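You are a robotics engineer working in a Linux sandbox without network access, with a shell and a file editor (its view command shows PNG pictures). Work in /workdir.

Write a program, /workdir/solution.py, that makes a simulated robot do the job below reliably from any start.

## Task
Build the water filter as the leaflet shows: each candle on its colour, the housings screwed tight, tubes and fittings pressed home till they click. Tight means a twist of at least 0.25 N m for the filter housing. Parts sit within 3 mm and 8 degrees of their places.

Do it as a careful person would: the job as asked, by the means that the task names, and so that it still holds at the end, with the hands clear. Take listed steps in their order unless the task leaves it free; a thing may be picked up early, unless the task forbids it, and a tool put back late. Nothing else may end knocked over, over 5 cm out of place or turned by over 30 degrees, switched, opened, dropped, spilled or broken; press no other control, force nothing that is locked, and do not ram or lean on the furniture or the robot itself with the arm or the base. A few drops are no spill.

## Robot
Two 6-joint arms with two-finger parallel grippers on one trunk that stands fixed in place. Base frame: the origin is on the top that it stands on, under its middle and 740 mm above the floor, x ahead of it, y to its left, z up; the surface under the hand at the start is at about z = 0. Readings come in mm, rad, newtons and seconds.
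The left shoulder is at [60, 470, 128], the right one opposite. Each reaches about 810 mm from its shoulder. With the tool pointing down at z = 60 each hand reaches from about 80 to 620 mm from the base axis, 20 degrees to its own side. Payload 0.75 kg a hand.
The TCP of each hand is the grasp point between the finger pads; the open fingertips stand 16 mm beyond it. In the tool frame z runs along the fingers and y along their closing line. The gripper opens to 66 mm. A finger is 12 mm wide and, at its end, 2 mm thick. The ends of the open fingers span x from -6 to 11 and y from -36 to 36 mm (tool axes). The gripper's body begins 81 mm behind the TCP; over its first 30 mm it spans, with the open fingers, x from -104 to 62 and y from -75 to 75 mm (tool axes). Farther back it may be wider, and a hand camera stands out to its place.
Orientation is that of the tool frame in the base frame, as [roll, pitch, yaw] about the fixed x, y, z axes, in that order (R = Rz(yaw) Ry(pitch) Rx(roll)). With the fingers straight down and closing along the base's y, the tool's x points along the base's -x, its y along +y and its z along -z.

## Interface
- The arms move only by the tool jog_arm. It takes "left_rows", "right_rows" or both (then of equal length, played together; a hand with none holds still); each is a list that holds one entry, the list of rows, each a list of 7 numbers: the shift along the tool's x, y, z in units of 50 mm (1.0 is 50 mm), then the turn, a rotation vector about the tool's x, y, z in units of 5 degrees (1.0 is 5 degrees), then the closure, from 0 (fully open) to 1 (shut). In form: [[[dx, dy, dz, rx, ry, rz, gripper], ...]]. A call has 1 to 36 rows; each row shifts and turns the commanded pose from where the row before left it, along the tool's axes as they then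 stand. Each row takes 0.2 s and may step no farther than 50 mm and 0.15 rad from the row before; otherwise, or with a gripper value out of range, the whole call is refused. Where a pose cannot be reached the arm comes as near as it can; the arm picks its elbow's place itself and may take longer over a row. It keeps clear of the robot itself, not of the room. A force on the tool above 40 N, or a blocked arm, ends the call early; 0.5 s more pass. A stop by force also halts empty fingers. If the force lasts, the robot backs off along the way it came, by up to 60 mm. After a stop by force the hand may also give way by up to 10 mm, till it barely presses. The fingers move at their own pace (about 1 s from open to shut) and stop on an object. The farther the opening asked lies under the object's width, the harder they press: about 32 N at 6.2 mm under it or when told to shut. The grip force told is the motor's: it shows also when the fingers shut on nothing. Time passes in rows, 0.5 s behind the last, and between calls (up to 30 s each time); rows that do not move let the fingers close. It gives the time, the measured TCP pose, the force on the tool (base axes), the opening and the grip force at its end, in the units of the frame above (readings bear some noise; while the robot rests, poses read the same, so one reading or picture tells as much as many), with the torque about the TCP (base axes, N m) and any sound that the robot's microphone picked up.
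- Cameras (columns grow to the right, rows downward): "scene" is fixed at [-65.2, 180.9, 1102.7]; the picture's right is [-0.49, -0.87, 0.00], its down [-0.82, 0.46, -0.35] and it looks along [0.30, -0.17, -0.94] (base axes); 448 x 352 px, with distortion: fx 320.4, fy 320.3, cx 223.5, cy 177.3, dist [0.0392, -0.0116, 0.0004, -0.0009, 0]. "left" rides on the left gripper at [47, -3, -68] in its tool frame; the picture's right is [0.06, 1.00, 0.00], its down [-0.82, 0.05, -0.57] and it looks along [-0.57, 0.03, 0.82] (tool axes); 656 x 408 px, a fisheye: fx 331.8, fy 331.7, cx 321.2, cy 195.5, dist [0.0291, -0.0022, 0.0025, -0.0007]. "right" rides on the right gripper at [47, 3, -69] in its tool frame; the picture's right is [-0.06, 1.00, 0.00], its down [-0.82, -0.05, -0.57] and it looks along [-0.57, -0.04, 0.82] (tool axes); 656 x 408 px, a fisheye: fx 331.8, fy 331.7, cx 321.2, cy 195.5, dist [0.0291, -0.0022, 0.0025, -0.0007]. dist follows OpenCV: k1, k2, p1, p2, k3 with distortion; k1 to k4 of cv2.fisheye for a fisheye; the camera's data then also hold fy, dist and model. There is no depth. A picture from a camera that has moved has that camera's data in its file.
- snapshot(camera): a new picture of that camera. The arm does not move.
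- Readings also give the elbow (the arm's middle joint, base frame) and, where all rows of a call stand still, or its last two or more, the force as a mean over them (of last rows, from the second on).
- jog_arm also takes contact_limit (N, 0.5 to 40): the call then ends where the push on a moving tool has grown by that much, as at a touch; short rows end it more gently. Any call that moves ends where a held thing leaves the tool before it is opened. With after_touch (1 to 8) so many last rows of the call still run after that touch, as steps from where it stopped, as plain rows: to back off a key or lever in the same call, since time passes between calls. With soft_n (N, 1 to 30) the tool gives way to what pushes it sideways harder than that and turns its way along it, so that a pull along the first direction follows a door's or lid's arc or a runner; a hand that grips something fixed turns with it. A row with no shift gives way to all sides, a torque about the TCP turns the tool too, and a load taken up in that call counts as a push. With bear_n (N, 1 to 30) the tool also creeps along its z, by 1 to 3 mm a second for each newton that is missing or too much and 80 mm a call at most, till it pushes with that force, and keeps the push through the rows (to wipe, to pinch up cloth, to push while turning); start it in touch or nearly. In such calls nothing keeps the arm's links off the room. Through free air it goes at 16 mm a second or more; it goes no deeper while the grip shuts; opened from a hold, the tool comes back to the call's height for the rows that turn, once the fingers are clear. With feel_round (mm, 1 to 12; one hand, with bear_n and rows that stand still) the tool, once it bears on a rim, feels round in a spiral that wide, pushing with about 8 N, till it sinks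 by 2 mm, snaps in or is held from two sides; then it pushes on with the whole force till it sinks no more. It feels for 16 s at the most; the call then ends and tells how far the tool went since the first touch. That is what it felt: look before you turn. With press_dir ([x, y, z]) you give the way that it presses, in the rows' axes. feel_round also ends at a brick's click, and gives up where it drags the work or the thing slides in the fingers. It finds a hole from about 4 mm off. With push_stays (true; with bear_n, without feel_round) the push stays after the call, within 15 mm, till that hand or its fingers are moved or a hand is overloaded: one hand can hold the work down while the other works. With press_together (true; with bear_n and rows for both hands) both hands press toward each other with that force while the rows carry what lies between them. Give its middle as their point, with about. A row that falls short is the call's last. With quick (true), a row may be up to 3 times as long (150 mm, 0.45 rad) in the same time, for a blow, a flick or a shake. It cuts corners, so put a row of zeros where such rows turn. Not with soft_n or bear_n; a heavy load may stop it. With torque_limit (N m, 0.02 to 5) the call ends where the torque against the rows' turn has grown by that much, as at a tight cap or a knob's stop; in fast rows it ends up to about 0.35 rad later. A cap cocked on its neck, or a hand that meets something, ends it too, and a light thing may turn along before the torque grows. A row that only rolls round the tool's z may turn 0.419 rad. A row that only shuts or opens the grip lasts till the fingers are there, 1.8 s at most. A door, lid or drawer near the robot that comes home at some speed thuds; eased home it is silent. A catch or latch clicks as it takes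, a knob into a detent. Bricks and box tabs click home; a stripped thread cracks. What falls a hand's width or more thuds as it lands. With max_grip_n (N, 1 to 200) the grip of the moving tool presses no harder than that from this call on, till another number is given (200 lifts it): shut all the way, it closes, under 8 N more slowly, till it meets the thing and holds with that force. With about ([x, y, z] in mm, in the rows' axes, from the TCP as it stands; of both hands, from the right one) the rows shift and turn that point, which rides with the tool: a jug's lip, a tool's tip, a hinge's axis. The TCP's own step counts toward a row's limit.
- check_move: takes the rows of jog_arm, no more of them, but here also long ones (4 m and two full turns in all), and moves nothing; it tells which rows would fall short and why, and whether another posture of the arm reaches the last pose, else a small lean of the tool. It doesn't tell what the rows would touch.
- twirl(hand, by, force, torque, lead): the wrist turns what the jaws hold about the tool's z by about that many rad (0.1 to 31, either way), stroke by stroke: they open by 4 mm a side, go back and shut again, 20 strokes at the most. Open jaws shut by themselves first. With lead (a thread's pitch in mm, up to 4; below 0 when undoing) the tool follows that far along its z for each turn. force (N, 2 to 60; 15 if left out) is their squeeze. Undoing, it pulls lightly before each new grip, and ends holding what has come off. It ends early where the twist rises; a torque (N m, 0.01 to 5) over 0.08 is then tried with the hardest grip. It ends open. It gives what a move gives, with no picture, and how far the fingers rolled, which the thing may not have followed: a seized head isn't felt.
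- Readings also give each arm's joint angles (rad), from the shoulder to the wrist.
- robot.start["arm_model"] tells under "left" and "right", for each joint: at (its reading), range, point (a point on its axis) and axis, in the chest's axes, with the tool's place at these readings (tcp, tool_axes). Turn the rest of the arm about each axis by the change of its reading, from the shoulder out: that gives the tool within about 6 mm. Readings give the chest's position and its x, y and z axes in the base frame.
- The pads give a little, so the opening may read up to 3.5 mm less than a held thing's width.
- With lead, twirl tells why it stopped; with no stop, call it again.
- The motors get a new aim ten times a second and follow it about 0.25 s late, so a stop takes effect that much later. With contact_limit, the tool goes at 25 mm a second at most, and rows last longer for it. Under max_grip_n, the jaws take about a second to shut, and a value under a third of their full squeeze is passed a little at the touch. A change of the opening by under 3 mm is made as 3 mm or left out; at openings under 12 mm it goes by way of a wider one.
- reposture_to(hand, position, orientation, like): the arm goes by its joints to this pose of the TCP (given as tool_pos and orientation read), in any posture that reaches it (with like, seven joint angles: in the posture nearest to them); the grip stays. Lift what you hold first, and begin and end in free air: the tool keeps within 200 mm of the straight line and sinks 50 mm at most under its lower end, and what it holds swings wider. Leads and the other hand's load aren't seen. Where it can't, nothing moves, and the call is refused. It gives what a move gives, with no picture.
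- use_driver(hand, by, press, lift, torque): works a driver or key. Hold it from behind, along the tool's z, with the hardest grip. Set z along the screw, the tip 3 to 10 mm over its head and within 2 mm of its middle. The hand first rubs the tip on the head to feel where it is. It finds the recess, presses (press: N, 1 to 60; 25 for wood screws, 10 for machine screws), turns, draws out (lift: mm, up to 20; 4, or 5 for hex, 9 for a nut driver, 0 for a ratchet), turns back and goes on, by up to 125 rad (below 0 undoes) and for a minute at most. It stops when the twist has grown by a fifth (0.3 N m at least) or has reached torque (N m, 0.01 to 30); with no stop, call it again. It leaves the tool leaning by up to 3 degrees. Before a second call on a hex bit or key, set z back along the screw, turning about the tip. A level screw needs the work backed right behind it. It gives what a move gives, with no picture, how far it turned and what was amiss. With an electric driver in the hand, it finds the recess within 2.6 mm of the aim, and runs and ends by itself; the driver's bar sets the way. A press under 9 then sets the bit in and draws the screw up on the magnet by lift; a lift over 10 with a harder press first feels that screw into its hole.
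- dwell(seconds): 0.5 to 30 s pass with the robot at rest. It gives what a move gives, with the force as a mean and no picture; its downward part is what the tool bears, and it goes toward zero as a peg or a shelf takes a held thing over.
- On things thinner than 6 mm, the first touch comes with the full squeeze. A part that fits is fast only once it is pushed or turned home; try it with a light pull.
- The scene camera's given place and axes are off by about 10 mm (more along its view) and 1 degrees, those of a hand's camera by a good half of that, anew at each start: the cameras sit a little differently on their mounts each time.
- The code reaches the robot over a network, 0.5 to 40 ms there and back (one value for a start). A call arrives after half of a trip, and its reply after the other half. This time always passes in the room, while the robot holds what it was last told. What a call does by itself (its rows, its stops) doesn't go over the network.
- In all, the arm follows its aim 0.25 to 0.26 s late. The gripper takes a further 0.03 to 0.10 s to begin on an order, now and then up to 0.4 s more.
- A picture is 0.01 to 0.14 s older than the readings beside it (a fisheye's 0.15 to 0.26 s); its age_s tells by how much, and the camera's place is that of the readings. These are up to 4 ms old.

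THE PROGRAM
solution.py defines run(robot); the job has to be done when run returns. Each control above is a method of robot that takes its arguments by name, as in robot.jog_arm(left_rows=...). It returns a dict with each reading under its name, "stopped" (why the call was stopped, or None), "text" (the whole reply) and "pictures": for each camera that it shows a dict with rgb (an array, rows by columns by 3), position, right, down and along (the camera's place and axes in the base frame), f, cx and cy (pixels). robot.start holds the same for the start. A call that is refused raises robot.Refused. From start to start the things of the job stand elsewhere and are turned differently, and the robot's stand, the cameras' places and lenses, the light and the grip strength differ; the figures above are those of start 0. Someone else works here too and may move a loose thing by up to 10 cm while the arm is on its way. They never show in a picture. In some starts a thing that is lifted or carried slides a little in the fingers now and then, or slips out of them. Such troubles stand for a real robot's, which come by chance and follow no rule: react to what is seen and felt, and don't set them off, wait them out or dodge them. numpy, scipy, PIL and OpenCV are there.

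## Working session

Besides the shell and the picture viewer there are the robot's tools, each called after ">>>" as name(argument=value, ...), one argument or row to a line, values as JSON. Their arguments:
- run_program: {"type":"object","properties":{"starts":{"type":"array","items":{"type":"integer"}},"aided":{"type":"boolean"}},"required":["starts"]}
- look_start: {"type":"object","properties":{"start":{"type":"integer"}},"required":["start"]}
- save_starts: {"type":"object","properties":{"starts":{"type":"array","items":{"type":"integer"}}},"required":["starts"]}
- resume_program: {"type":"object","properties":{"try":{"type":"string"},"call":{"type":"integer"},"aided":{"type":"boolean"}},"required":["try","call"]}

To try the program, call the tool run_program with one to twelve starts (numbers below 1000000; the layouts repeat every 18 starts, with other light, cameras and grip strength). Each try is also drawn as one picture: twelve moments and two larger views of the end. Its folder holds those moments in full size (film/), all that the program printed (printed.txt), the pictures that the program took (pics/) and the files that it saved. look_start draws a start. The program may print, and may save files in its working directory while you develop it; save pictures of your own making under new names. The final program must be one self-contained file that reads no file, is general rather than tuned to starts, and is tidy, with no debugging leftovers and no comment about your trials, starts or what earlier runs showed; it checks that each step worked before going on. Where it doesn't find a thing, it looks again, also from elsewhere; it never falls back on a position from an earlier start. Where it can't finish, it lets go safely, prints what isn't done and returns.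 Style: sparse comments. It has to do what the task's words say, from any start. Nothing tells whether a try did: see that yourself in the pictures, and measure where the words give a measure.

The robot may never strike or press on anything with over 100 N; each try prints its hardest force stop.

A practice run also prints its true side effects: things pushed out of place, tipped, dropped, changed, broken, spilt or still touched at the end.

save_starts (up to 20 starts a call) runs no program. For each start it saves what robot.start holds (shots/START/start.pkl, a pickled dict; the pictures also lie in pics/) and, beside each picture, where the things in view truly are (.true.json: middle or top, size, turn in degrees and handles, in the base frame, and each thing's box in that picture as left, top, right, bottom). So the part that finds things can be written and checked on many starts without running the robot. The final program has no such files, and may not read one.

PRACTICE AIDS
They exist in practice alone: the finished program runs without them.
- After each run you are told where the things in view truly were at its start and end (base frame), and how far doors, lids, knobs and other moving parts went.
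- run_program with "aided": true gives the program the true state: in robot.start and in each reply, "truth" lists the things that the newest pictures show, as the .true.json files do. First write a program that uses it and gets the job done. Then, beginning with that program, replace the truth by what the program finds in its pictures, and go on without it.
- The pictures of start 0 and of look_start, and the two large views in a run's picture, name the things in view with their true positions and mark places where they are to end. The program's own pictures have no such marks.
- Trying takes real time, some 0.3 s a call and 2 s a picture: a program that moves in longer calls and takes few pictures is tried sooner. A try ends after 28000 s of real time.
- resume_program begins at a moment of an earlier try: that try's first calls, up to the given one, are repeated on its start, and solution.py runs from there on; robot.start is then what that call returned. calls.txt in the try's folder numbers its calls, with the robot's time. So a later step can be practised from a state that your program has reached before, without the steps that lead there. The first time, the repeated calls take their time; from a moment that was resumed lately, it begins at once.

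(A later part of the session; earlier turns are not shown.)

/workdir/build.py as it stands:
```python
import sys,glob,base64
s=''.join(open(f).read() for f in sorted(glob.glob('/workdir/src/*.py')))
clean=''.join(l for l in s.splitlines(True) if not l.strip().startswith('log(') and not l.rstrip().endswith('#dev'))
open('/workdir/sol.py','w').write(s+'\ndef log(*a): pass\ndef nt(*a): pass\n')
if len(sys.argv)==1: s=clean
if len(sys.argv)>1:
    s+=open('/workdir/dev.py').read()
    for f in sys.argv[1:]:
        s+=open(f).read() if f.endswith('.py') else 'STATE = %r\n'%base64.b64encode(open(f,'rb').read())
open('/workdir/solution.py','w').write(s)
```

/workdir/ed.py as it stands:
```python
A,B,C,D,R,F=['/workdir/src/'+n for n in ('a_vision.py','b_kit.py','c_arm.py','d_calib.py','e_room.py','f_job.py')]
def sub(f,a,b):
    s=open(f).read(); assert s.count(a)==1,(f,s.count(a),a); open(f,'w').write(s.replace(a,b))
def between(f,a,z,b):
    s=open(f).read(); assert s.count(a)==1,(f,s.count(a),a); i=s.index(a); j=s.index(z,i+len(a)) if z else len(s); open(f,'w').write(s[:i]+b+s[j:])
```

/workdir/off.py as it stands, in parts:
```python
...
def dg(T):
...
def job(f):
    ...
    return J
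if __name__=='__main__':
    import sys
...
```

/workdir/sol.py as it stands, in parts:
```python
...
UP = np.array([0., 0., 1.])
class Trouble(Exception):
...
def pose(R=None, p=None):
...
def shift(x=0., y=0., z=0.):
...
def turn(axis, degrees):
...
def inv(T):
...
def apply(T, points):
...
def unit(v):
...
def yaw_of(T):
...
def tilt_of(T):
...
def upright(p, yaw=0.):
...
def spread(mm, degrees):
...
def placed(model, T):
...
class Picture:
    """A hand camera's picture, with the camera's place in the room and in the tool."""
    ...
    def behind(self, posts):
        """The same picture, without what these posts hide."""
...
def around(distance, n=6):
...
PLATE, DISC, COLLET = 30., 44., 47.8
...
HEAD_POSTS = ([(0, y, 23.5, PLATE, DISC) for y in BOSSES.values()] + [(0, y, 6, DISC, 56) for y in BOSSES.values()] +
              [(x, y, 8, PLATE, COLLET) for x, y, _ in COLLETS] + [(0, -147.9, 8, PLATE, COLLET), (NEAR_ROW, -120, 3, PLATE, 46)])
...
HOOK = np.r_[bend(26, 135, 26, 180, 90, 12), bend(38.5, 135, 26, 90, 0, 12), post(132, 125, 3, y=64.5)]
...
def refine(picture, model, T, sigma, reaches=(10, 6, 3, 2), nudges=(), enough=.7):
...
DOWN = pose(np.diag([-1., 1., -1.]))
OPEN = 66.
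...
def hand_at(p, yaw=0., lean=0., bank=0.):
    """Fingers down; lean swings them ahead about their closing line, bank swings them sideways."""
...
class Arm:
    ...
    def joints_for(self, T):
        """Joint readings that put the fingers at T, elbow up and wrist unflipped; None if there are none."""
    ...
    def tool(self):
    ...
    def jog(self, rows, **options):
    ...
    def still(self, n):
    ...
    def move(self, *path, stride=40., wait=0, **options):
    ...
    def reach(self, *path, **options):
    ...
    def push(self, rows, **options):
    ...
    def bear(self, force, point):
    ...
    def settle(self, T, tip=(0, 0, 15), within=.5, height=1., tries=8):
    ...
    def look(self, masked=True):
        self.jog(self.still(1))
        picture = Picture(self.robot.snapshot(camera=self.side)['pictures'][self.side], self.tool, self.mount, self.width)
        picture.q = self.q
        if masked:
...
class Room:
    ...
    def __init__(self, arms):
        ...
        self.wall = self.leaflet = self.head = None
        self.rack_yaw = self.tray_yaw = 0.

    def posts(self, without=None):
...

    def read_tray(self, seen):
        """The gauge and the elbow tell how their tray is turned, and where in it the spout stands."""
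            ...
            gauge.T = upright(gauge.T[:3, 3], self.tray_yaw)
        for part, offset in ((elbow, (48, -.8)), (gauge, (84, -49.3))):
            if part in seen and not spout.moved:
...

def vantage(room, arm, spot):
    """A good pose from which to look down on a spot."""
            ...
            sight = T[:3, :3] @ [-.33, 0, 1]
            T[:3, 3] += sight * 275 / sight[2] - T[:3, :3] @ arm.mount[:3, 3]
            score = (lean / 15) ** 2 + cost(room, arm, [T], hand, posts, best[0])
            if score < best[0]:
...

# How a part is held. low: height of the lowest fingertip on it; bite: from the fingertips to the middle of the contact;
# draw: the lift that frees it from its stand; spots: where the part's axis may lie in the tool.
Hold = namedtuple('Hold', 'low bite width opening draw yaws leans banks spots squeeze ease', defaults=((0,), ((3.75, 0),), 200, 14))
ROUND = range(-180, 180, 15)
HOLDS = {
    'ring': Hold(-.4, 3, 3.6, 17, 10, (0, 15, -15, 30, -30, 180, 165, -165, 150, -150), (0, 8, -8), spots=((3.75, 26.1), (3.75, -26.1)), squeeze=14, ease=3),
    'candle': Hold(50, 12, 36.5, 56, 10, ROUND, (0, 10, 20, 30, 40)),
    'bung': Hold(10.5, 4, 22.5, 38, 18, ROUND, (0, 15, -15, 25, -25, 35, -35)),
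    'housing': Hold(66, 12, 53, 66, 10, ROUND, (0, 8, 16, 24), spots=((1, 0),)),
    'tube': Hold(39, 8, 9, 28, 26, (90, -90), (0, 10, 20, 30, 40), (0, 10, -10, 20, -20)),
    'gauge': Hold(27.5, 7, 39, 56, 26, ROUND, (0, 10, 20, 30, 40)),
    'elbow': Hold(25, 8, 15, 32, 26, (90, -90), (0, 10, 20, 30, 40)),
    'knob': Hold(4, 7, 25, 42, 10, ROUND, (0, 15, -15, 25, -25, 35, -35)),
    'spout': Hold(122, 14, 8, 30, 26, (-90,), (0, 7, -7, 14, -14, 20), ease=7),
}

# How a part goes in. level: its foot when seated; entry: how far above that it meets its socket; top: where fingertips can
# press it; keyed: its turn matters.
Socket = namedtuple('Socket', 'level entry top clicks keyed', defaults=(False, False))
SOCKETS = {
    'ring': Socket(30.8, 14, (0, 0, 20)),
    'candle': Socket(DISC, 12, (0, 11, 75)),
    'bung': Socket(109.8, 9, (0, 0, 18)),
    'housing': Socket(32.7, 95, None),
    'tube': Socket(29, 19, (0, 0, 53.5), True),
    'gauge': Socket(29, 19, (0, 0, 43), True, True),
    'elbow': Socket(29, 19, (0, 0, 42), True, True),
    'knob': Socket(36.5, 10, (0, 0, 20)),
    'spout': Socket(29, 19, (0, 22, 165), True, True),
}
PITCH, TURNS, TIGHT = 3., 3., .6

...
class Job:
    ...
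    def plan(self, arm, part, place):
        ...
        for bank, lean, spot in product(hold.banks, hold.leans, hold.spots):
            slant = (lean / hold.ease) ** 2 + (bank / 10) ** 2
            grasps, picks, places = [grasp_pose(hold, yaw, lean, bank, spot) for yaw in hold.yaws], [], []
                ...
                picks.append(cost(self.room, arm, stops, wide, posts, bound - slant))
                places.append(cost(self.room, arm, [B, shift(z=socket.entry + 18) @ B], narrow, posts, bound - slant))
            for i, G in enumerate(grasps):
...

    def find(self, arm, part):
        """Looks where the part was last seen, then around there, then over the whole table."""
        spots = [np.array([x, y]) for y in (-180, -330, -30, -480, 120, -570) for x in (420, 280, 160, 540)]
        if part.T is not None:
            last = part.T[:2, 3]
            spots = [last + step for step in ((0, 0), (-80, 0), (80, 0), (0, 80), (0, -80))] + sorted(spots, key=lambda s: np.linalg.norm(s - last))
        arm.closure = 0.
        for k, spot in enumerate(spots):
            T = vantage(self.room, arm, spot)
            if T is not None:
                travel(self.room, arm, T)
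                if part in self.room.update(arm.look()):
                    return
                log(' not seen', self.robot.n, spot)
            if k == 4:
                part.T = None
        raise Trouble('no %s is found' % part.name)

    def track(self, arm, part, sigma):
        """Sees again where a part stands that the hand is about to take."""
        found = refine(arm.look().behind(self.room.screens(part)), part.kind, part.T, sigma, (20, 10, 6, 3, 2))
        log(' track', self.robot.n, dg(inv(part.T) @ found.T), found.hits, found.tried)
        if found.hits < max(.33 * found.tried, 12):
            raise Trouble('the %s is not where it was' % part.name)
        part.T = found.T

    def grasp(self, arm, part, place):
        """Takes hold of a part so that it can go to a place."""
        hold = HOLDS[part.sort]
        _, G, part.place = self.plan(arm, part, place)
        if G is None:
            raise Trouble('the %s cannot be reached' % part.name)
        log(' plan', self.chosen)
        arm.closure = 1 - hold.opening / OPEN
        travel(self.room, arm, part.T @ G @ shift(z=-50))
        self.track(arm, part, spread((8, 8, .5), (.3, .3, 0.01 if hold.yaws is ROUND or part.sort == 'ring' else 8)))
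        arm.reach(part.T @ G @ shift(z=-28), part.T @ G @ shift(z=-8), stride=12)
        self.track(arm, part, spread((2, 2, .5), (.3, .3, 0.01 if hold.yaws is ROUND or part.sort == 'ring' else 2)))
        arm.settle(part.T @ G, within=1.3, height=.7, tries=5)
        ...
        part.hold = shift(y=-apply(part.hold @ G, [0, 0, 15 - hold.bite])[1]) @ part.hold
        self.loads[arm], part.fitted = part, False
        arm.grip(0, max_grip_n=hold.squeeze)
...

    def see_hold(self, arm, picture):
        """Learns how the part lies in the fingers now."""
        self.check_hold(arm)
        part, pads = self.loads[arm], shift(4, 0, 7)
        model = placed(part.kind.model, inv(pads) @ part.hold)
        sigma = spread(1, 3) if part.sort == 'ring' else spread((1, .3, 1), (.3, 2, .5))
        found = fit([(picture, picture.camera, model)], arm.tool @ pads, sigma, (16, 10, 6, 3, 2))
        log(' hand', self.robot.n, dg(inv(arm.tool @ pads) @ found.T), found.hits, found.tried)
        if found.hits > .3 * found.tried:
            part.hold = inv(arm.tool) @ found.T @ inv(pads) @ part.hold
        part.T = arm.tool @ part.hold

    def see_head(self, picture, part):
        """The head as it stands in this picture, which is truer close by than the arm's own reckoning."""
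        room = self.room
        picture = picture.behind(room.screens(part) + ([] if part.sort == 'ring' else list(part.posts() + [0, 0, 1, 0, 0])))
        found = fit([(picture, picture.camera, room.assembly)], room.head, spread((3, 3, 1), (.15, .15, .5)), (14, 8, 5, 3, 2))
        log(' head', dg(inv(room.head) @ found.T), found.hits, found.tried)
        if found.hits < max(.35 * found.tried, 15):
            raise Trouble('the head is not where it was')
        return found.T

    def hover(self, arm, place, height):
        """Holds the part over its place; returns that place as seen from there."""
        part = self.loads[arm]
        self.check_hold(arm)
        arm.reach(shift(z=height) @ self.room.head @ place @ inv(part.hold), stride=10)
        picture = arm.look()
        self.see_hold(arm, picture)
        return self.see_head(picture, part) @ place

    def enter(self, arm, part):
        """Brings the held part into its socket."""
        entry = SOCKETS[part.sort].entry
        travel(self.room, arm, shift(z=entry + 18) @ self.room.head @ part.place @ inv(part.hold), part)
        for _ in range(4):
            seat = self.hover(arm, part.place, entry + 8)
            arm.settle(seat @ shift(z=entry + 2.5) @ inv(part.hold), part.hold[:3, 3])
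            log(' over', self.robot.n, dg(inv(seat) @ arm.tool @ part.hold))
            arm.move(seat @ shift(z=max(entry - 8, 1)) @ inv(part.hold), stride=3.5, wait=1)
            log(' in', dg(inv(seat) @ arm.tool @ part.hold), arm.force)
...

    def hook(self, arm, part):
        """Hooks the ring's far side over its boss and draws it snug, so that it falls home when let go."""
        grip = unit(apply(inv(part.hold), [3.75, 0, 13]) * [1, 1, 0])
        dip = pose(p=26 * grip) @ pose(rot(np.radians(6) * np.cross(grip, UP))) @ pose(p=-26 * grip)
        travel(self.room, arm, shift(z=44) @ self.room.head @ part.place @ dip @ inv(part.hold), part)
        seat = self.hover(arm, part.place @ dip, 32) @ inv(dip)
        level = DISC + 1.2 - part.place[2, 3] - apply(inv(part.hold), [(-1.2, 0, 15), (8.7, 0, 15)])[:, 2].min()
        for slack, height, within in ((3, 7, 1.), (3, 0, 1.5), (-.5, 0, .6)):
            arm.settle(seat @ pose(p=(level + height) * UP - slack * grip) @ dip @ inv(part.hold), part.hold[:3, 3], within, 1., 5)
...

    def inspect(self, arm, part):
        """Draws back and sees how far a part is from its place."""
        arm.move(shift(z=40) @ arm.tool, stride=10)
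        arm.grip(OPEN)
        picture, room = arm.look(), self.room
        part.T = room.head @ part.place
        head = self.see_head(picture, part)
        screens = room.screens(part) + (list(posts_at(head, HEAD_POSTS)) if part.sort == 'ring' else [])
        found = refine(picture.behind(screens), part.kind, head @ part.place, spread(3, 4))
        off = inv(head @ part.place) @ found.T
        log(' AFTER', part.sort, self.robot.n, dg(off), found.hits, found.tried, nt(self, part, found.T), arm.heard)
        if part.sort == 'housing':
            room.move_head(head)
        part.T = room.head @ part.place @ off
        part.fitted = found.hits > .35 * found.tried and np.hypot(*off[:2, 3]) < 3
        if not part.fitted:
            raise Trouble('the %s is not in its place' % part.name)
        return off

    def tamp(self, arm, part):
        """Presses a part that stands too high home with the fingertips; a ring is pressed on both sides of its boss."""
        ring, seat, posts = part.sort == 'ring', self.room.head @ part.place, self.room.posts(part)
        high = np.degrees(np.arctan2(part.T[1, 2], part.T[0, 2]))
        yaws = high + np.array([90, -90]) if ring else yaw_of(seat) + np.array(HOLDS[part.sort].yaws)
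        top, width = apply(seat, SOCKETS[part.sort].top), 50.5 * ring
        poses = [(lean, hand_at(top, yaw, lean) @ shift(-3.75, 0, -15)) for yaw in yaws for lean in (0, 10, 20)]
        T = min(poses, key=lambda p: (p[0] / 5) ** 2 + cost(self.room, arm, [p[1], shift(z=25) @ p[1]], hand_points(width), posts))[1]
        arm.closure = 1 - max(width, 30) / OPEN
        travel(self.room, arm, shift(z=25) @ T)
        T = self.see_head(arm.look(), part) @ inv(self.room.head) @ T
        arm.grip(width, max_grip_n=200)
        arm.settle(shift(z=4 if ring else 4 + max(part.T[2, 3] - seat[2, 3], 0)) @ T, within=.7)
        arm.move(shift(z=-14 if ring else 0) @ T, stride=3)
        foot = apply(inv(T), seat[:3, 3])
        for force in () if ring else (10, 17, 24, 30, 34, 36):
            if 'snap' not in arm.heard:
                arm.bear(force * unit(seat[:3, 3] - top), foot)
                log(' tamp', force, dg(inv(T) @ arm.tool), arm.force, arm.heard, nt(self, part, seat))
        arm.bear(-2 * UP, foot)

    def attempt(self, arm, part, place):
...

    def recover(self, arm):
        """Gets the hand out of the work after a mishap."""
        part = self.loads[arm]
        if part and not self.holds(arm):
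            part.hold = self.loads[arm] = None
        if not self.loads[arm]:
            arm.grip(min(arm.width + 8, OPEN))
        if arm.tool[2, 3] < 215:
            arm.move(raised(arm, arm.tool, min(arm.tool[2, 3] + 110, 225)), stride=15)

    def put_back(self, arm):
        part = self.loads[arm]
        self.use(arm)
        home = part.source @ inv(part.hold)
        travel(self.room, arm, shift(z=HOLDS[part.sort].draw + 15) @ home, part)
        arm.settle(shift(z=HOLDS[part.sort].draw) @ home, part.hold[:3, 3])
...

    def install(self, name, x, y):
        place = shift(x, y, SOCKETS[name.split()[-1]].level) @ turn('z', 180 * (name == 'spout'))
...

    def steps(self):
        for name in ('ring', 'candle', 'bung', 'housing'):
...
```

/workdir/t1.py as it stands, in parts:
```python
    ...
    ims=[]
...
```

```bash
cd /workdir && cat > /tmp/e.py <<'EOF'
from ed import *
between(F,"# How a part is held.","PITCH, TURNS",'''# How a part is held. low: height of the lowest fingertip on it; bite: from the fingertips to the middle of the contact;
# draw: the lift that frees it from its stand; leans: the best one first; spots: where the part's axis may lie in the tool.
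Hold = namedtuple('Hold', 'low bite width opening draw yaws leans banks spots squeeze ease', defaults=((0,), ((3.75, 0),), 200, 14))
ROUND = range(-180, 180, 15)
HOLDS = {
    'ring': Hold(-.4, 3, 3.6, 17, 10, (0, 15, -15, 30, -30, 180, 165, -165, 150, -150), (0, 8, -8), spots=((3.75, 26.1), (3.75, -26.1)), squeeze=14, ease=3),
    'candle': Hold(50, 12, 36.5, 56, 10, ROUND, (0, 10, 20, 30, 40)),
    'bung': Hold(10.5, 4, 22.5, 38, 18, ROUND, (0, 15, -15, 25, -25, 35, -35)),
    'housing': Hold(66, 12, 53, 66, 10, ROUND, (0, 8, 16, 24), spots=((1, 0),)),
    'tube': Hold(39, 8, 9, 28, 26, (90, -90), (0, 10, 20, 30, 40), (0, 10, -10, 20, -20)),
    'gauge': Hold(27.5, 7, 39, 56, 26, ROUND, (0, 10, 20, 30, 40)),
    'elbow': Hold(25, 8, 15, 32, 26, (90, -90), (0, 10, 20, 30, 40)),
    'knob': Hold(4, 7, 26, 42, 10, range(-180, 180, 36), (-25, -35, -15, 0, 15, 25, 35), ease=20),
    'spout': Hold(42, 8, 8, 30, 26, range(-5, 190, 10), (35, 42, 49), ease=7),
}

# How a part goes in. level: its foot when seated; entry: how far above that it meets its socket; top: where fingertips can
# press it; keyed: its turn matters; sure: how far it has to sink to be in.
Socket = namedtuple('Socket', 'level entry top clicks keyed sure', defaults=(None, False, False, 4.5))
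SOCKETS = {
    'ring': Socket(30.8, 14),
    'candle': Socket(DISC, 12, (0, 11, 75)),
    'bung': Socket(109.8, 9, (0, 0, 18), sure=2),
    'housing': Socket(32.7, 95),
    'tube': Socket(29, 19, (0, 0, 53.5), True),
    'gauge': Socket(29, 19, (0, 0, 43), True, True),
    'elbow': Socket(29, 19, (0, 0, 41), True, True),
    'knob': Socket(35.5, 11, (0, 0, 19), True),
    'spout': Socket(29, 19, None, True, True),
}
''')
sub(F,"slant = (lean / hold.ease) ** 2","slant = ((lean - hold.leans[0]) / hold.ease) ** 2")
sub(F,"[B, shift(z=socket.entry + 18) @ B]","[B, B @ shift(z=-40), shift(z=socket.entry + 18) @ B]")
between(F,"    def find(self, arm, part):","    def grasp(",'''    def find(self, arm, part):
        """Looks where the part was last seen, then around there, then over the whole table."""
        spots = [np.array([x, y]) for y in (-180, -380, 20, -540, 160) for x in (430, 230)]
        if part.T is not None:
            last = part.T[:2, 3]
            spots = [last + step for step in ((0, 0), (-80, 0), (80, 0), (0, 80), (0, -80))] + sorted(spots, key=lambda s: np.linalg.norm(s - last))
        arm.closure = 0.
        for k, spot in enumerate(spots):
            T = vantage(self.room, arm, spot)
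            if T is not None:
                travel(self.room, arm, T)
                picture = arm.look()
                if part in self.room.update(picture) or k < 3 and part.moved and self.room.confirm(picture, part):
                    return
                log(' not seen', self.robot.n, spot)
            if k == 4:
                part.T = None
        raise Trouble('no %s is found' % part.name)

    def see_spout(self, arm, spout):
        """Only from straight above does the hook show which way it points."""
        arm.closure = 0.
        T = vantage(self.room, arm, apply(spout.T, [0, 20, 0]), 330, -15)
        if T is None:
            return False
        travel(self.room, arm, T)
        return self.room.confirm(arm.look(), spout)

    def track(self, arm, part, mm, degrees):
        """Sees again where a part stands that the hand is about to take."""
        sigma = spread((mm, mm, .5), (.3, .3, .01 if HOLDS[part.sort].yaws is ROUND or part.sort in ('ring', 'spout') else degrees))
        found = refine(arm.look().behind(self.room.screens(part)), part.kind.model, part.T, sigma, (2 * mm + 6, 10, 6, 3, 2), around(mm), .5)
        log(' track', self.robot.n, dg(inv(part.T) @ found.T), found.hits, found.tried)
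        if found.hits < max(.33 * found.tried, 12):
            raise Trouble('the %s is not where it was' % part.name)
        part.T = found.T

''')
sub(F,"self.track(arm, part, spread((8, 8, .5), (.3, .3, 0.01 if hold.yaws is ROUND or part.sort == 'ring' else 8)))","self.track(arm, part, 7, 8)")
sub(F,"self.track(arm, part, spread((2, 2, .5), (.3, .3, 0.01 if hold.yaws is ROUND or part.sort == 'ring' else 2)))","self.track(arm, part, 2, 2)")
sub(F,"self.loads[arm], part.fitted = part, False","self.loads[arm], part.fitted, part.moved = part, False, True")
between(F,"    def see_hold(self, arm, picture):","    def hook(",'''    def see_hold(self, arm, picture):
        """Learns how the part lies in the fingers now."""
        self.check_hold(arm)
        part, pads = self.loads[arm], shift(4, 0, 7)
        model = placed(part.kind.whole or part.kind.model, inv(pads) @ part.hold)
        sigma = spread(1, 3) if part.sort == 'ring' else spread((1, .3, 1), (.3, 2, .5))
        slips = [turn('y', 10), turn('y', -10), shift(z=4), shift(x=4), shift(x=-4), shift(z=-4)]
        found = refine(picture, model, arm.tool @ pads, sigma, (16, 10, 6, 3, 2), slips, .45)
        log(' hand', self.robot.n, dg(inv(arm.tool @ pads) @ found.T), found.hits, found.tried)
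        if found.hits > .35 * found.tried:
            part.hold = inv(arm.tool) @ found.T @ inv(pads) @ part.hold
        part.T = arm.tool @ part.hold

    def see_head(self, picture, part):
        """The head as it stands in this picture, which is truer close by than the arm's own reckoning."""
        room = self.room
        picture = picture.behind(room.screens(part) + ([] if part.sort == 'ring' else list(part.posts() + [0, 0, 1, 0, 0])))
        found = refine(picture, room.assembly, room.head, spread((3, 3, 1), (.15, .15, .5)), (14, 8, 5, 3, 2), around(5) + around(12, 8), .5)
        log(' head', dg(inv(room.head) @ found.T), found.hits, found.tried)
        room.head_lost = found.hits < max(.37 * found.tried, 15)
        if room.head_lost:
            raise Trouble('the head is not where it was')
        if apart(found.T @ part.place, room.head @ part.place) > 2.5 and found.hits > 50:
            room.move_head(found.T)
        return found.T

    def find_head_again(self, arm):
        room = self.room
        travel(room, arm, vantage(room, arm, apply(room.head, [-30, 100 * (arm is self.left), 0]), 370), self.loads[arm])
        picture = arm.look()
        nudges = [step @ turn('z', yaw) for k in range(7) for step in around(17 * k, max(6 * k, 1)) for yaw in (0, 8, -8)]
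        found = refine(picture, room.assembly, room.head, spread((15, 15, 1), (.2, .2, 6)), (16, 8, 4, 2), nudges, .5)
        log(' head again', self.robot.n, dg(inv(room.head) @ found.T), found.hits, found.tried)
        if found.hits > max(.3 * found.tried, 80):
            room.move_head(found.T)
        room.head_lost = False

    def hover(self, arm, place, height):
        """Holds the part over its place; returns that place as seen from there."""
        part = self.loads[arm]
        self.check_hold(arm)
        arm.reach(shift(z=height) @ self.room.head @ place @ inv(part.hold), stride=10)
        picture = arm.look()
        self.see_hold(arm, picture)
        return self.see_head(picture, part) @ place

    def height(self, arm, seat):
        return (inv(seat) @ arm.tool @ self.loads[arm].hold)[2, 3]

    def enter(self, arm, part):
        """Brings the held part into its socket."""
        socket = SOCKETS[part.sort]
        entry, inside = socket.entry, socket.entry - socket.sure
        travel(self.room, arm, shift(z=entry + 18) @ self.room.head @ part.place @ inv(part.hold), part)
        for _ in range(4):
            seat = self.hover(arm, part.place, entry + 8)
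            arm.settle(seat @ shift(z=entry + 2.5) @ inv(part.hold), part.hold[:3, 3])
            log(' over', self.robot.n, dg(inv(seat) @ arm.tool @ part.hold), nt(self, part, seat))
            arm.heard = ''
            for level in (entry - 4, max(entry - 8, 3)):
                arm.move(seat @ shift(z=level) @ inv(part.hold), stride=3.5)
                log(' in', dg(inv(seat) @ arm.tool @ part.hold), arm.force)
                if not inside < self.height(arm, seat) < level + 2.5:
                    break
            for force in (9, 12):
                if self.height(arm, seat) > inside:
                    arm.bear(-force * UP, part.hold[:3, 3])
                    log(' borne', dg(inv(seat) @ arm.tool @ part.hold), arm.force)
            if self.height(arm, seat) > inside and part.sort != 'bung':
                arm.bear(-3 * UP, part.hold[:3, 3])
                arm.push(5, bear_n=8, feel_round=3, press_dir=[float(v) for v in -arm.tool[2, :3]])
                log(' felt', dg(inv(seat) @ arm.tool @ part.hold), arm.force)
            if 'snap' in arm.heard:
                return seat
            self.see_hold(arm, arm.look())
            off = inv(seat) @ part.T
            log(' seen', dg(off), nt(self, part, seat))
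            if off[2, 3] < inside + .5 and np.hypot(*off[:2, 3]) < 5:
                return seat
            arm.move(shift(z=12) @ arm.tool, stride=6)
        raise Trouble('the %s does not go in' % part.name)

    def press(self, arm, part, seat):
        """Presses the held part straight down, ever harder, till it clicks or is home."""
        clicks = SOCKETS[part.sort].clicks
        while self.height(arm, seat) > 4:
            before = self.height(arm, seat)
            arm.move(seat @ shift(z=max(before - 7, 1.5)) @ inv(part.hold), stride=3.5)
            log(' down', dg(inv(seat) @ arm.tool @ part.hold), arm.force)
            if self.height(arm, seat) > before - 2.5:
                break
        for force in (12, 16, 20, 24, 28, 31, 34, 36):
            arm.bear(-force * UP, part.hold[:3, 3])
            height = self.height(arm, seat)
            log(' press', force, dg(inv(seat) @ arm.tool @ part.hold), arm.force, arm.heard, nt(self, part, seat))
            if height < (-9 if part.sort == 'spout' else -3.5) or ('snap' in arm.heard and force >= 20 if clicks else force >= 16 and height < .8):
                break
        arm.bear(-2 * UP, part.hold[:3, 3])

''')
sub(F,"np.radians(6) * np.cross","np.radians(8) * np.cross")
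sub(F,"level = DISC + 1.2 -","level = DISC + 2.2 -")
sub(F,"(-.5, 0, .6))","(-1, 0, .6))")
between(F,"    def inspect(self, arm, part):","    def recover(",'''    def inspect(self, arm, part):
        """Draws back and tells whether a part is home: by its click, or else by how it looks."""
        room, socket = self.room, SOCKETS[part.sort]
        arm.move(arm.tool @ shift(z=-40), stride=10)
        part.T = room.head @ part.place
        if socket.clicks and 'snap' in arm.heard:
            log(' AFTER snap', self.robot.n, nt(self, part, part.T))
            return True
        arm.grip(OPEN)
        picture = arm.look()
        head = self.see_head(picture, part)
        screens = room.screens(part) + (list(posts_at(head, HEAD_POSTS)) if part.sort == 'ring' else [])
        found = refine(picture.behind(screens), part.kind.model, head @ part.place, spread(3, 4), nudges=[shift(z=6), shift(z=12), *around(4)], enough=.5)
        off = inv(head @ part.place) @ found.T
        log(' AFTER', part.sort, self.robot.n, dg(off), found.hits, found.tried, nt(self, part, found.T), arm.heard)
        if part.sort == 'housing':
            room.move_head(head)
        part.T = room.head @ part.place @ off
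        there = found.hits > .35 * found.tried and np.hypot(*off[:2, 3]) < 4
        part.fitted = there and part.sort != 'spout' or part.sort == 'housing'
        return there and off[2, 3] < 2.5 and tilt_of(off) < 6 and not socket.clicks

    def poise(self, arm, part, poses):
        """Brings the shut fingers over the best of some poses; returns that pose as seen from there."""
        posts, hand = self.room.posts(part), hand_points(0)
        T = min(poses, key=lambda T: (tilt_of(T @ DOWN) / 5) ** 2 + cost(self.room, arm, [T, shift(z=25) @ T], hand, posts))
        arm.closure = .5
        travel(self.room, arm, shift(z=25) @ T)
        T = inv(self.room.head) @ T
        T = self.see_head(arm.look(), part) @ T
        arm.grip(0, max_grip_n=200)
        return T

    def tamp(self, arm, part):
        """Presses a part that stands too high home with the fingertips."""
        socket, seat = SOCKETS[part.sort], self.room.head @ part.place
        top = apply(seat, socket.top)
        T = self.poise(arm, part, [hand_at(top, yaw_of(seat) + yaw, lean) @ shift(-3.75, 0, -15)
                                   for yaw in HOLDS[part.sort].yaws for lean in (0, 10, 20)])
        arm.settle(pose(p=apply(part.T, socket.top) - top + 4 * UP) @ T, within=.7)
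        arm.move(T, stride=3)
        foot = apply(inv(T), seat[:3, 3])
        for force in (10, 17, 24, 30, 34, 36) if socket.clicks else (10, 17, 22):
            if 'snap' not in arm.heard and arm.tool[2, 3] > T[2, 3] - 4:
                arm.bear(force * unit(seat[:3, 3] - top), foot)
                log(' tamp', force, dg(inv(T) @ arm.tool), arm.force, arm.heard, nt(self, part, seat))
        arm.bear(-2 * UP, foot)

    def nudge(self, arm, part):
        """Strokes the high side of a ring that hangs askew outward and down over its boss."""
        out, middle = -unit(part.T[:3, 2] * [1, 1, 0]), (self.room.head @ part.place)[:3, 3] * [1, 1, 0]
        heading = np.degrees(np.arctan2(out[1], out[0]))
        T = self.poise(arm, part, [hand_at(middle + 22.5 * out + 55 * UP, heading + back + yaw) @ shift(edge, 0, -15)
                                   for back, edge in ((0, -8.7), (180, 1.2)) for yaw in (0, 25, -25)])
        arm.settle(T, within=.7, height=1.5)
        for outward, down in ((1, 10), (2.7, 12), (3.3, 17)):
            arm.move(pose(p=outward * out - down * UP) @ T, stride=3)
            log(' nudge', dg(inv(T) @ arm.tool), arm.force, nt(self, part, T))

    def attempt(self, arm, part, place):
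        """One go at fitting a part, from wherever it is now; tells whether it is home."""
        if part.fitted and part.sort != 'housing':
            arm.heard = ''
            (self.nudge if part.sort == 'ring' else self.tamp)(arm, part)
            home = self.inspect(arm, part)
            part.fitted &= home or not SOCKETS[part.sort].clicks
            return home
        if part.hold is None and not part.fitted:
            if part.sort == 'spout':
                self.present_spout(part, place)
            else:
                self.find(arm, part)
            self.take(arm, part, place)
        seat = self.room.head @ place
        if part.sort == 'ring':
            self.hook(arm, part)
        elif part.sort != 'housing':
            self.press(arm, part, self.enter(arm, part))
        elif not part.fitted:
            seat = self.cover(arm, part)
        if not part.fitted:
            self.let_go(arm)
            part.fitted = True
        if part.sort == 'housing':
            self.screw(arm, seat)
        return self.inspect(arm, part)

''')
between(F,"    def recover(self, arm):","    def put_back(",'''    def recover(self, arm):
        """Gets the hand out of the work after a mishap."""
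        part = self.loads[arm]
        if part:
            arm.jog(arm.still(3))
            if not self.holds(arm):
                part.T, part.hold, self.loads[arm] = arm.tool @ part.hold, None, None
        if not self.loads[arm] and arm.tool[2, 3] < 150:
            arm.grip(min(arm.width + 10, OPEN))
            if arm.joints_for(arm.tool @ shift(z=-30)) is not None:
                arm.move(arm.tool @ shift(z=-30), stride=10)
        if arm.tool[2, 3] < 215:
            arm.move(raised(arm, arm.tool, min(arm.tool[2, 3] + 110, 225)), stride=15)

''')
between(F,"    def install(self, name, x, y):","    def steps(",'''    def persist(self, step, failure, tries=5):
        """Repeats a step till it tells that it has worked."""
        for _ in range(tries):
            try:
                if self.room.head_lost:
                    self.find_head_again(self.busy)
                if step():
                    return
            except Trouble as trouble:
                log(' TROUBLE', self.robot.n, trouble)
                self.recover(self.busy)
        raise Trouble(failure)

    def choose_arm(self, part, place):
        if part.hold is not None or part.fitted:
            return self.busy
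        arms = [self.left, self.right] if part.sort in ('tube', 'gauge', 'elbow') else [self.right]
        if len(arms) > 1 and part.T is not None:
            arms.sort(key=lambda arm: self.plan(arm, part, place)[0])
        self.use(arms[0])
        return arms[0]

    def install(self, name, x, y):
        place = shift(x, y, SOCKETS[name.split()[-1]].level) @ turn('z', 180 * (name == 'spout'))
        if name == 'bung' and y > 0:
            self.persist(self.free_bungs, 'the bungs cannot be reached')
        part = next(part for part in self.room.parts if part.name == name and not part.done)
        log('=====', part.name, self.robot.n, self.robot.t)
        self.persist(lambda: self.attempt(self.choose_arm(part, place), part, place), 'the %s could not be fitted' % name, 6)
        part.done = True

    def free_bungs(self):
        """Slides the strip of bungs out of the corner beside the plinth; it is slid back with the last of them."""
        arm, parts, place = self.right, self.room.parts, shift(z=SOCKETS['bung'].level)
        bungs = [part for part in parts if part.name == 'bung']
        log('===== slide', self.robot.n)
        self.use(arm)
        for bung in bungs:
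            if bung.T is None:
                self.find(arm, bung)
        bungs.sort(key=lambda bung: bung.T[0, 3])
        parts[:] = bungs + [part for part in parts if part not in bungs]
        self.find(arm, bungs[1])
        stands, way, efforts = [bung.T for bung in bungs], unit((bungs[2].T - bungs[0].T)[:3, 3] * [1, 1, 0]), {}
        for distance in range(0, 121, 20):
            for bung, T in zip(bungs, stands):
                bung.T = pose(p=distance * way) @ T
            efforts[distance] = self.plan(arm, bungs[0], place)[0] + distance / 8 + 8 * (distance > 0)
            if efforts[distance] < 20 + distance / 8:
                break
        for bung, T in zip(bungs, stands):
            bung.T = T
        slide = pose(p=min(efforts, key=efforts.get) * way)
        log(' efforts', efforts)
        if slide[:3, 3].any():
            bungs[2].slide = slide
            self.grasp(arm, bungs[2], place)
            self.let_go(arm)
            bungs[2].slide = inv(slide)
            for bung in bungs[:2]:
                bung.T = slide @ bung.T
        return True

    def present_spout(self, spout, place):
        """The left hand turns the spout in its tray, so that the right hand can take it the way round that it needs."""
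        left, right = self.left, self.right
        if spout.moved:
            arm = left if spout.T[1, 3] > 0 else right
            self.use(arm)
            self.see_spout(arm, spout)
        if self.plan(right, spout, place)[0] > 40:
            stand, way = spout.T, unit((right.points[1] - spout.T[:3, 3]) * [1, 1, 0])
            angle = (np.degrees(np.arctan2(way[1], way[0])) + 15 - yaw_of(stand) + 180) % 360 - 180

            def turned(T, share):
                return upright(T[:3, 3] + share * distance * way, share * angle) @ pose(T[:3, :3])

            for distance in (0, 15, 30):
                spout.T = turned(stand, 1)
                if self.plan(right, spout, place)[0] < 16:
                    break
            spout.T = stand
            log(' turn spout', angle, distance)
            self.use(left)
            self.grasp(left, spout, inv(self.room.head) @ turned(stand, 1))
            left.reach(*(shift(z=2) @ turned(spout.T, share) @ inv(spout.hold) for share in np.linspace(0, 1, 22)))
            left.reach(shift(z=-2) @ left.tool)
            self.check_hold(left)
            self.let_go(left)
            left.reach(left.tool @ shift(z=-45), stride=10)
            self.see_spout(left, spout)
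        self.use(right)

''')
sub(R,"self.rack_yaw = self.tray_yaw = 0.","self.rack_yaw = self.tray_yaw = 0.\n        self.head_lost = False")
sub(R,"((elbow, (48, -.8)), (gauge, (84, -49.3)))","((elbow, (51, -.8)), (gauge, (87, -49.3)))")
sub(R,"    def read_tray(self, seen):",'''    def confirm(self, picture, part):
        """Whether a part that was let go of is still about where it was left."""
        model = spout_model if part.name == 'spout' else part.kind.model
        nudges = [turn('z', yaw) for yaw in (8, -8, 16, -16, 24, -24)] + around(5)
        found = refine(picture.behind(self.screens(part)), model, part.T, spread((5, 5, 2), (2, 2, 10)), (8, 5, 3, 2), nudges, .6)
        log(' confirm', picture.n, dg(inv(part.T) @ found.T), found.hits, found.tried)
        if found.hits > max(.55 * found.tried, 25):
            part.T = found.T
            return True
        return False

    def read_tray(self, seen):''')
sub(R,"def vantage(room, arm, spot):","def vantage(room, arm, spot, height=275, best_lean=0):")
sub(R,"sight * 275 /","sight * height /")
sub(R,"score = (lean / 15) ** 2","score = ((lean - best_lean) / 15) ** 2")
sub(F,"k < 3 and part.moved and self.room.confirm","part.T is not None and part.moved and self.room.confirm")
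sub(C,"""        picture = Picture(self.robot.snapshot(camera=self.side)['pictures'][self.side], self.tool, self.mount, self.width)
""","""        reply = self.robot.snapshot(camera=self.side)
        self.heard += reply.get('heard') or ''
        picture = Picture(reply['pictures'][self.side], self.tool, self.mount, self.width)
""")
EOF
PYTHONPATH=. python3 /tmp/e.py && python3 build.py exp.py
cat > dry.py <<'EOF'
import sys,time
from off import *
import sol
def drive(a,goals,*x,**k): a.q=goals[-1]; a.width=66*(1-a.closure)
Arm.drive=drive; Arm.may_go=lambda a,T:True
def dry(f,only=None):
    J=job(f); R=J.room; out=[]; sol.log=lambda *a: out.append('tight%d@%s'%(a[1],sys._getframe(2).f_code.co_name) if 'tight' in a[0] else ' '.join(map(lambda v:v if isinstance(v,str) else '%.0f'%v,a))); R.leaflet=(R.leaflet[0]@shift(y=R.leaflet[1]-214),214)
    R.parts[-1].T=R.parts[-1].T@shift(3)
    for a in (J.right,J.left): a.q=a.joints_for(hand_at([280,np.sign(a.points[0,1])*400,260])); a.closure=0
    def grasp(a,part,place,look=False):
        J.chosen=None; e,G,part.place=J.plan(a,part,place); ch=J.chosen
        if e>12 or part.sort in only[:2]: out.append('%s %s %s'%(part.sort,round(e) if e<1e9 else 'inf',ch and (ch[0][0],)+ch[1:5]+ch[6:]))
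        if G is None: raise Trouble('noplan')
        J.use(a); a.closure=0
        if look:
            T=vantage(R,a,part.T[:2,3])
            if T is None: out.append('NOVANTAGE')
            else: travel(R,a,T)
        h=HOLDS[part.sort]; a.closure=1-h.opening/66; travel(R,a,part.T@G@shift(z=-50)); part.hold=inv(G); J.loads[a]=part
        a.closure=1-h.width/66; a.move(part.T@G)
    J.grasp=grasp
    def grip(a,w): a.closure=1-w/66; a.width=w
    Arm.grip=grip; Arm.look=lambda a:None; R.confirm=lambda p,s: out.append('see tilt%.0f gap%.0f'%(tilt_of(J.left.tool@DOWN),R.gaps(apply(s.T,HOOK),R.posts(s)).min()))
    def put(a,part):
        travel(R,a,shift(z=SOCKETS[part.sort].entry+18)@R.head@part.place@inv(part.hold),part)
        a.move(R.head@part.place@inv(part.hold)@shift(z=-40)); part.T=R.head@part.place; part.hold=J.loads[a]=None
    for name,x,y in J.steps():
        part=next(p for p in R.parts if p.name==name and not p.done); place=shift(x,y,SOCKETS[part.sort].level)@turn('z',180*(name=='spout'))
        try:
            if only and part.sort not in only: raise Trouble('')
            if part.T is None: raise Trouble('unknown')
            a=J.choose_arm(part,place)
            if name=='spout': J.present_spout(part,place)
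            grasp(a,part,place,name!='spout'); a.move(shift(z=HOLDS[part.sort].draw+15)@a.tool)
            put(a,part)
        except Trouble as t:
            if str(t): out.append('!! %s %s'%(name,t))
        part.T=R.head@place; part.hold=None; part.fitted=part.done=True
        for a in J.loads:
            if J.loads[a] is part: J.loads[a]=None
    print(f.split('/')[1][9:],'|'.join(out).replace(', ',',').replace("'",''),flush=True)
if __name__=='__main__':
    from multiprocessing import Pool
    from functools import partial
    Pool(2).map(partial(dry,only=sys.argv[1:]),sorted(glob.glob('runs/02[14]_*/s0061.pkl')),1)
EOF
export OMP_NUM_THREADS=1; time python3 dry.py spout knob
```

```text
12 spout 20 (r,-5,-5,49,0,6.6,9.2)|tight-9@put|knob 4 (r,0,36,15,0,0.0,0.2)
3  turn spout -105 30|spout 4 (l,25,25,35,0,2.7,1.1)|see tilt15 gap134|spout 184 (r,155,155,35,0,0.8,182.7)|knob 49 (r,72,144,-25,0,1.2,48.2)
5  turn spout -111 30|spout 4 (l,25,25,35,0,2.4,1.5)|see tilt15 gap124|spout 23 (r,185,185,49,0,8.4,10.8)|knob 6 (r,108,-180,-25,0,2.1,3.6)|!! knob there is no clear way for the right arm
0  turn spout -102 30|spout 4 (l,25,25,35,0,2.6,1.2)|see tilt15 gap116|spout 66 (r,175,175,35,0,2.1,63.6)|knob 4 (r,0,36,15,0,0.0,0.2)|tight-4@grasp
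1  turn spout -96 30|spout 4 (l,5,5,35,0,2.5,1.7)|see tilt0 gap100|spout 133 (r,165,165,35,0,22.9,110.3)|knob 49 (r,72,144,-25,0,0.9,48.3)|tight-1@grasp
10  turn spout -125 30|spout 7 (l,15,15,35,0,3.4,3.4)|see tilt15 gap80|spout 81 (r,175,175,49,0,7.7,68.8)|knob 8 (r,72,-180,-15,0,2.9,4.7)|tight-7@grasp
11  turn spout -108 30|spout 4 (l,25,25,35,0,2.5,1.2)|see tilt15 gap26|spout 66 (r,175,175,35,0,2.4,63.4)|knob 6 (r,72,-180,-15,0,1.0,4.4)
14 spout 21 (r,-5,-5,49,0,7.8,9.1)|tight-6@put|knob 5 (r,36,-180,-15,0,0.4,4.4)|tight-8@grasp
13  turn spout -111 30|spout 5 (l,15,15,35,0,2.6,1.9)|see tilt15 gap70|spout 96 (r,165,165,42,0,7.0,88.5)|knob 40 (r,72,144,-15,0,1.0,38.6)|tight-10@grasp
2 spout 22 (r,-5,-5,49,0,8.6,9.3)|tight-1@put|knob 40 (r,72,144,-15,0,1.2,38.6)|tight-2@grasp
6 spout 19 (r,-5,-5,49,0,5.7,9.3)|!! spout there is no clear way for the right arm|knob 4 (r,-36,36,15,0,0.2,0.3)
4  turn spout -112 30|spout 4 (l,25,25,35,0,2.8,1.1)|see tilt15 gap70|spout 94 (r,165,165,42,0,4.1,88.8)|tight-2@put|knob 39 (r,-36,144,-15,0,0.4,38.7)|tight-6@grasp
7  turn spout -111 30|spout 6 (l,15,15,35,0,2.7,3.5)|see tilt15 gap69|spout 67 (r,175,175,35,0,3.6,63.6)|!! knob unknown
8 spout 19 (r,-5,-5,49,0,5.9,9.6)|knob 4 (r,0,36,15,0,0.2,0.2)
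9  turn spout -102 30|spout 4 (l,25,25,35,0,2.5,1.1)|see tilt15 gap105|spout 52 (r,185,185,42,0,2.9,47.6)|knob 4 (r,0,36,15,0,0.1,0.4)|!! knob there is no clear way for the right arm
real	0m39.342s
user	1m2.825s
sys	0m0.190s
```

```bash
cd /workdir && export OMP_NUM_THREADS=1 && cat > /tmp/t.py <<'EOF'
from off import *
for s in (3,0,1,13):
    J=job(f'runs/02[14]_start{s}/s0061.pkl'); R=J.room; a=J.right
    for name,x,y in J.steps():
        part=next(p for p in R.parts if p.name==name and not p.done); place=shift(x,y,SOCKETS[part.sort].level)@turn('z',180*(name=='spout'))
        if name=='spout': break
        part.T=R.head@place; part.fitted=part.done=True
    print(s,dg(R.head)[[0,1,5]],(R.head@place)[:2,3],'spout',part.T[:2,3],'knob',R.parts[-2].T[:2,3])
    h=HOLDS['spout']; hand=hand_points(18); posts=R.posts(part)
    for lean in (35,49):
      for yaw in (145,165,185,-5,15):
        B=R.head@place@grasp_pose(h,yaw,lean,0,(3.75,0))
        Ts=[B,B@shift(z=-40),shift(z=37)@B,raised(a,B,160)]
        print(' ',lean,yaw,np.array([R.spare(T,hand,posts) for T in Ts]).round(0),np.array([strain(R,a,T) for T in Ts]).round(0), hand[(R.gaps(apply(B,hand),posts)).argmin()].round(0))
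EOF
PYTHONPATH=. python3 /tmp/t.py
```

```text
Traceback (most recent call last):
  File "/tmp/t.py", line 1, in <module>
    from off import *
  File "/workdir/off.py", line 1, in <module>
    from sol import *
  File "/workdir/sol.py", line 6, in <module>
    import cv2
ModuleNotFoundError: No module named 'cv2'
```

```bash
cd /workdir && echo $PYTHONPATH; export OMP_NUM_THREADS=1; cp /tmp/t.py t1.py; python3 t1.py
```

```text
3 [ 278.58 -208.46   -1.95] [ 273.55 -356.28] spout [358.95  83.42] knob [ 349.86 -610.48]
  35 145 [-18.  -5.  -3.  20.] [3. 3. 3. 3.] [ 20.  34. -38.]
  35 165 [-10.   4.  -0.  20.] [ 3. inf  2. inf] [ -1.  34. -38.]
  35 185 [-6. 14.  7. 20.] [ 2. inf inf inf] [-21.  34. -38.]
  35 -5 [-6. 14.  7. 20.] [5. 5. 5. 5.] [-21. -34. -38.]
  35 15 [-10.   4.  -0.  20.] [6. 6. 6. 6.] [ -1. -34. -38.]
  49 145 [-19.  -5. -10.  19.] [5. 4. 4. 4.] [ -1.  34. -38.]
  49 165 [-9.  8.  1. 19.] [ 4.  4.  4. inf] [-21.  34. -38.]
  49 185 [-0. 22.  8. 20.] [inf inf inf inf] [-21.  34. -38.]
  49 -5 [-0. 22.  8. 20.] [6. 6. 5. 5.] [-21. -34. -38.]
  49 15 [-9.  8.  1. 19.] [6. 6. 6. 6.] [-21. -34. -38.]
0 [ 312.94 -169.71    2.59] [ 319.62 -317.46] spout [405.48 107.26] knob [ 513.84 -436.86]
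  35 145 [-18.  -5.  -3.  20.] [3. 3. 3. 3.] [ 20.  34. -38.]
  35 165 [-10.   4.  -0.  20.] [3. 2. 2. 2.] [ -1.  34. -38.]
  35 185 [-6. 14.  7. 20.] [4. 1. 1. 1.] [-21.  34. -38.]
  35 -5 [-6. 14.  7. 20.] [5. 5. 5. 5.] [-21. -34. -38.]
  35 15 [-10.   4.  -0.  20.] [6. 6. 6. 6.] [ -1. -34. -38.]
  49 145 [-19.  -5. -10.  19.] [5. 4. 4. 4.] [ -1.  34. -38.]
  49 165 [-9.  8.  1. 19.] [5. 4. 4. 3.] [-21.  34. -38.]
  49 185 [-0. 22.  8. 20.] [ 7. inf  4. inf] [-21.  34. -38.]
  49 -5 [-0. 22.  8. 20.] [5. 5. 5. 5.] [-21. -34. -38.]
  49 15 [-9.  8.  1. 19.] [6. 6. 6. 6.] [-21. -34. -38.]
1 [ 279.49 -172.54    3.19] [ 287.72 -320.21] spout [306.69  91.24] knob [ 393.81 -564.51]
  35 145 [-18.  -5.  -3.  20.] [3. 3. 3. 3.] [ 20.  34. -38.]
  35 165 [-10.   4.  -0.  20.] [3. 2. 2. 2.] [ -1.  34. -38.]
  35 185 [-6. 14.  7. 20.] [ 4. inf  1. inf] [-21.  34. -38.]
  35 -5 [-6. 14.  7. 20.] [6. 6. 5. 5.] [-21. -34. -38.]
  35 15 [-10.   4.  -0.  20.] [inf  6.  6.  6.] [ -1. -34. -38.]
  49 145 [-19.  -5. -10.  19.] [4. 4. 4. 4.] [ -1.  34. -38.]
  49 165 [-9.  8.  1. 19.] [4. 4. 4. 3.] [-21.  34. -38.]
  49 185 [-0. 22.  8. 20.] [ 6. inf inf inf] [-21.  34. -38.]
  49 -5 [-0. 22.  8. 20.] [6. 6. 6. 5.] [-21. -34. -38.]
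  49 15 [-9.  8.  1. 19.] [inf inf inf  6.] [-21. -34. -38.]
13 [ 297.88 -189.5     0.57] [ 299.35 -337.4 ] spout [449.69  69.71] knob [ 482.47 -566.7 ]
  35 145 [-18.  -5.  -3.  20.] [3. 3. 3. 2.] [ 20.  34. -38.]
  35 165 [-10.   4.  -0.  20.] [2. 2. 2. 2.] [ -1.  34. -38.]
  35 185 [-6. 14.  7. 20.] [ 3. inf  1.  1.] [-21.  34. -38.]
  35 -5 [-6. 14.  7. 20.] [6. 6. 6. 6.] [-21. -34. -38.]
  35 15 [-10.   4.  -0.  20.] [inf inf inf inf] [ -1. -34. -38.]
  49 145 [-19.  -5. -10.  19.] [4. 4. 4. 3.] [ -1.  34. -38.]
  49 165 [-9.  8.  1. 19.] [4. 4. 3. 3.] [-21.  34. -38.]
  49 185 [-0. 22.  8. 20.] [ 6. inf inf inf] [-21.  34. -38.]
  49 -5 [-0. 22.  8. 20.] [6. 6. 6. 6.] [-21. -34. -38.]
  49 15 [-9.  8.  1. 19.] [inf inf inf inf] [-21. -34. -38.]
```

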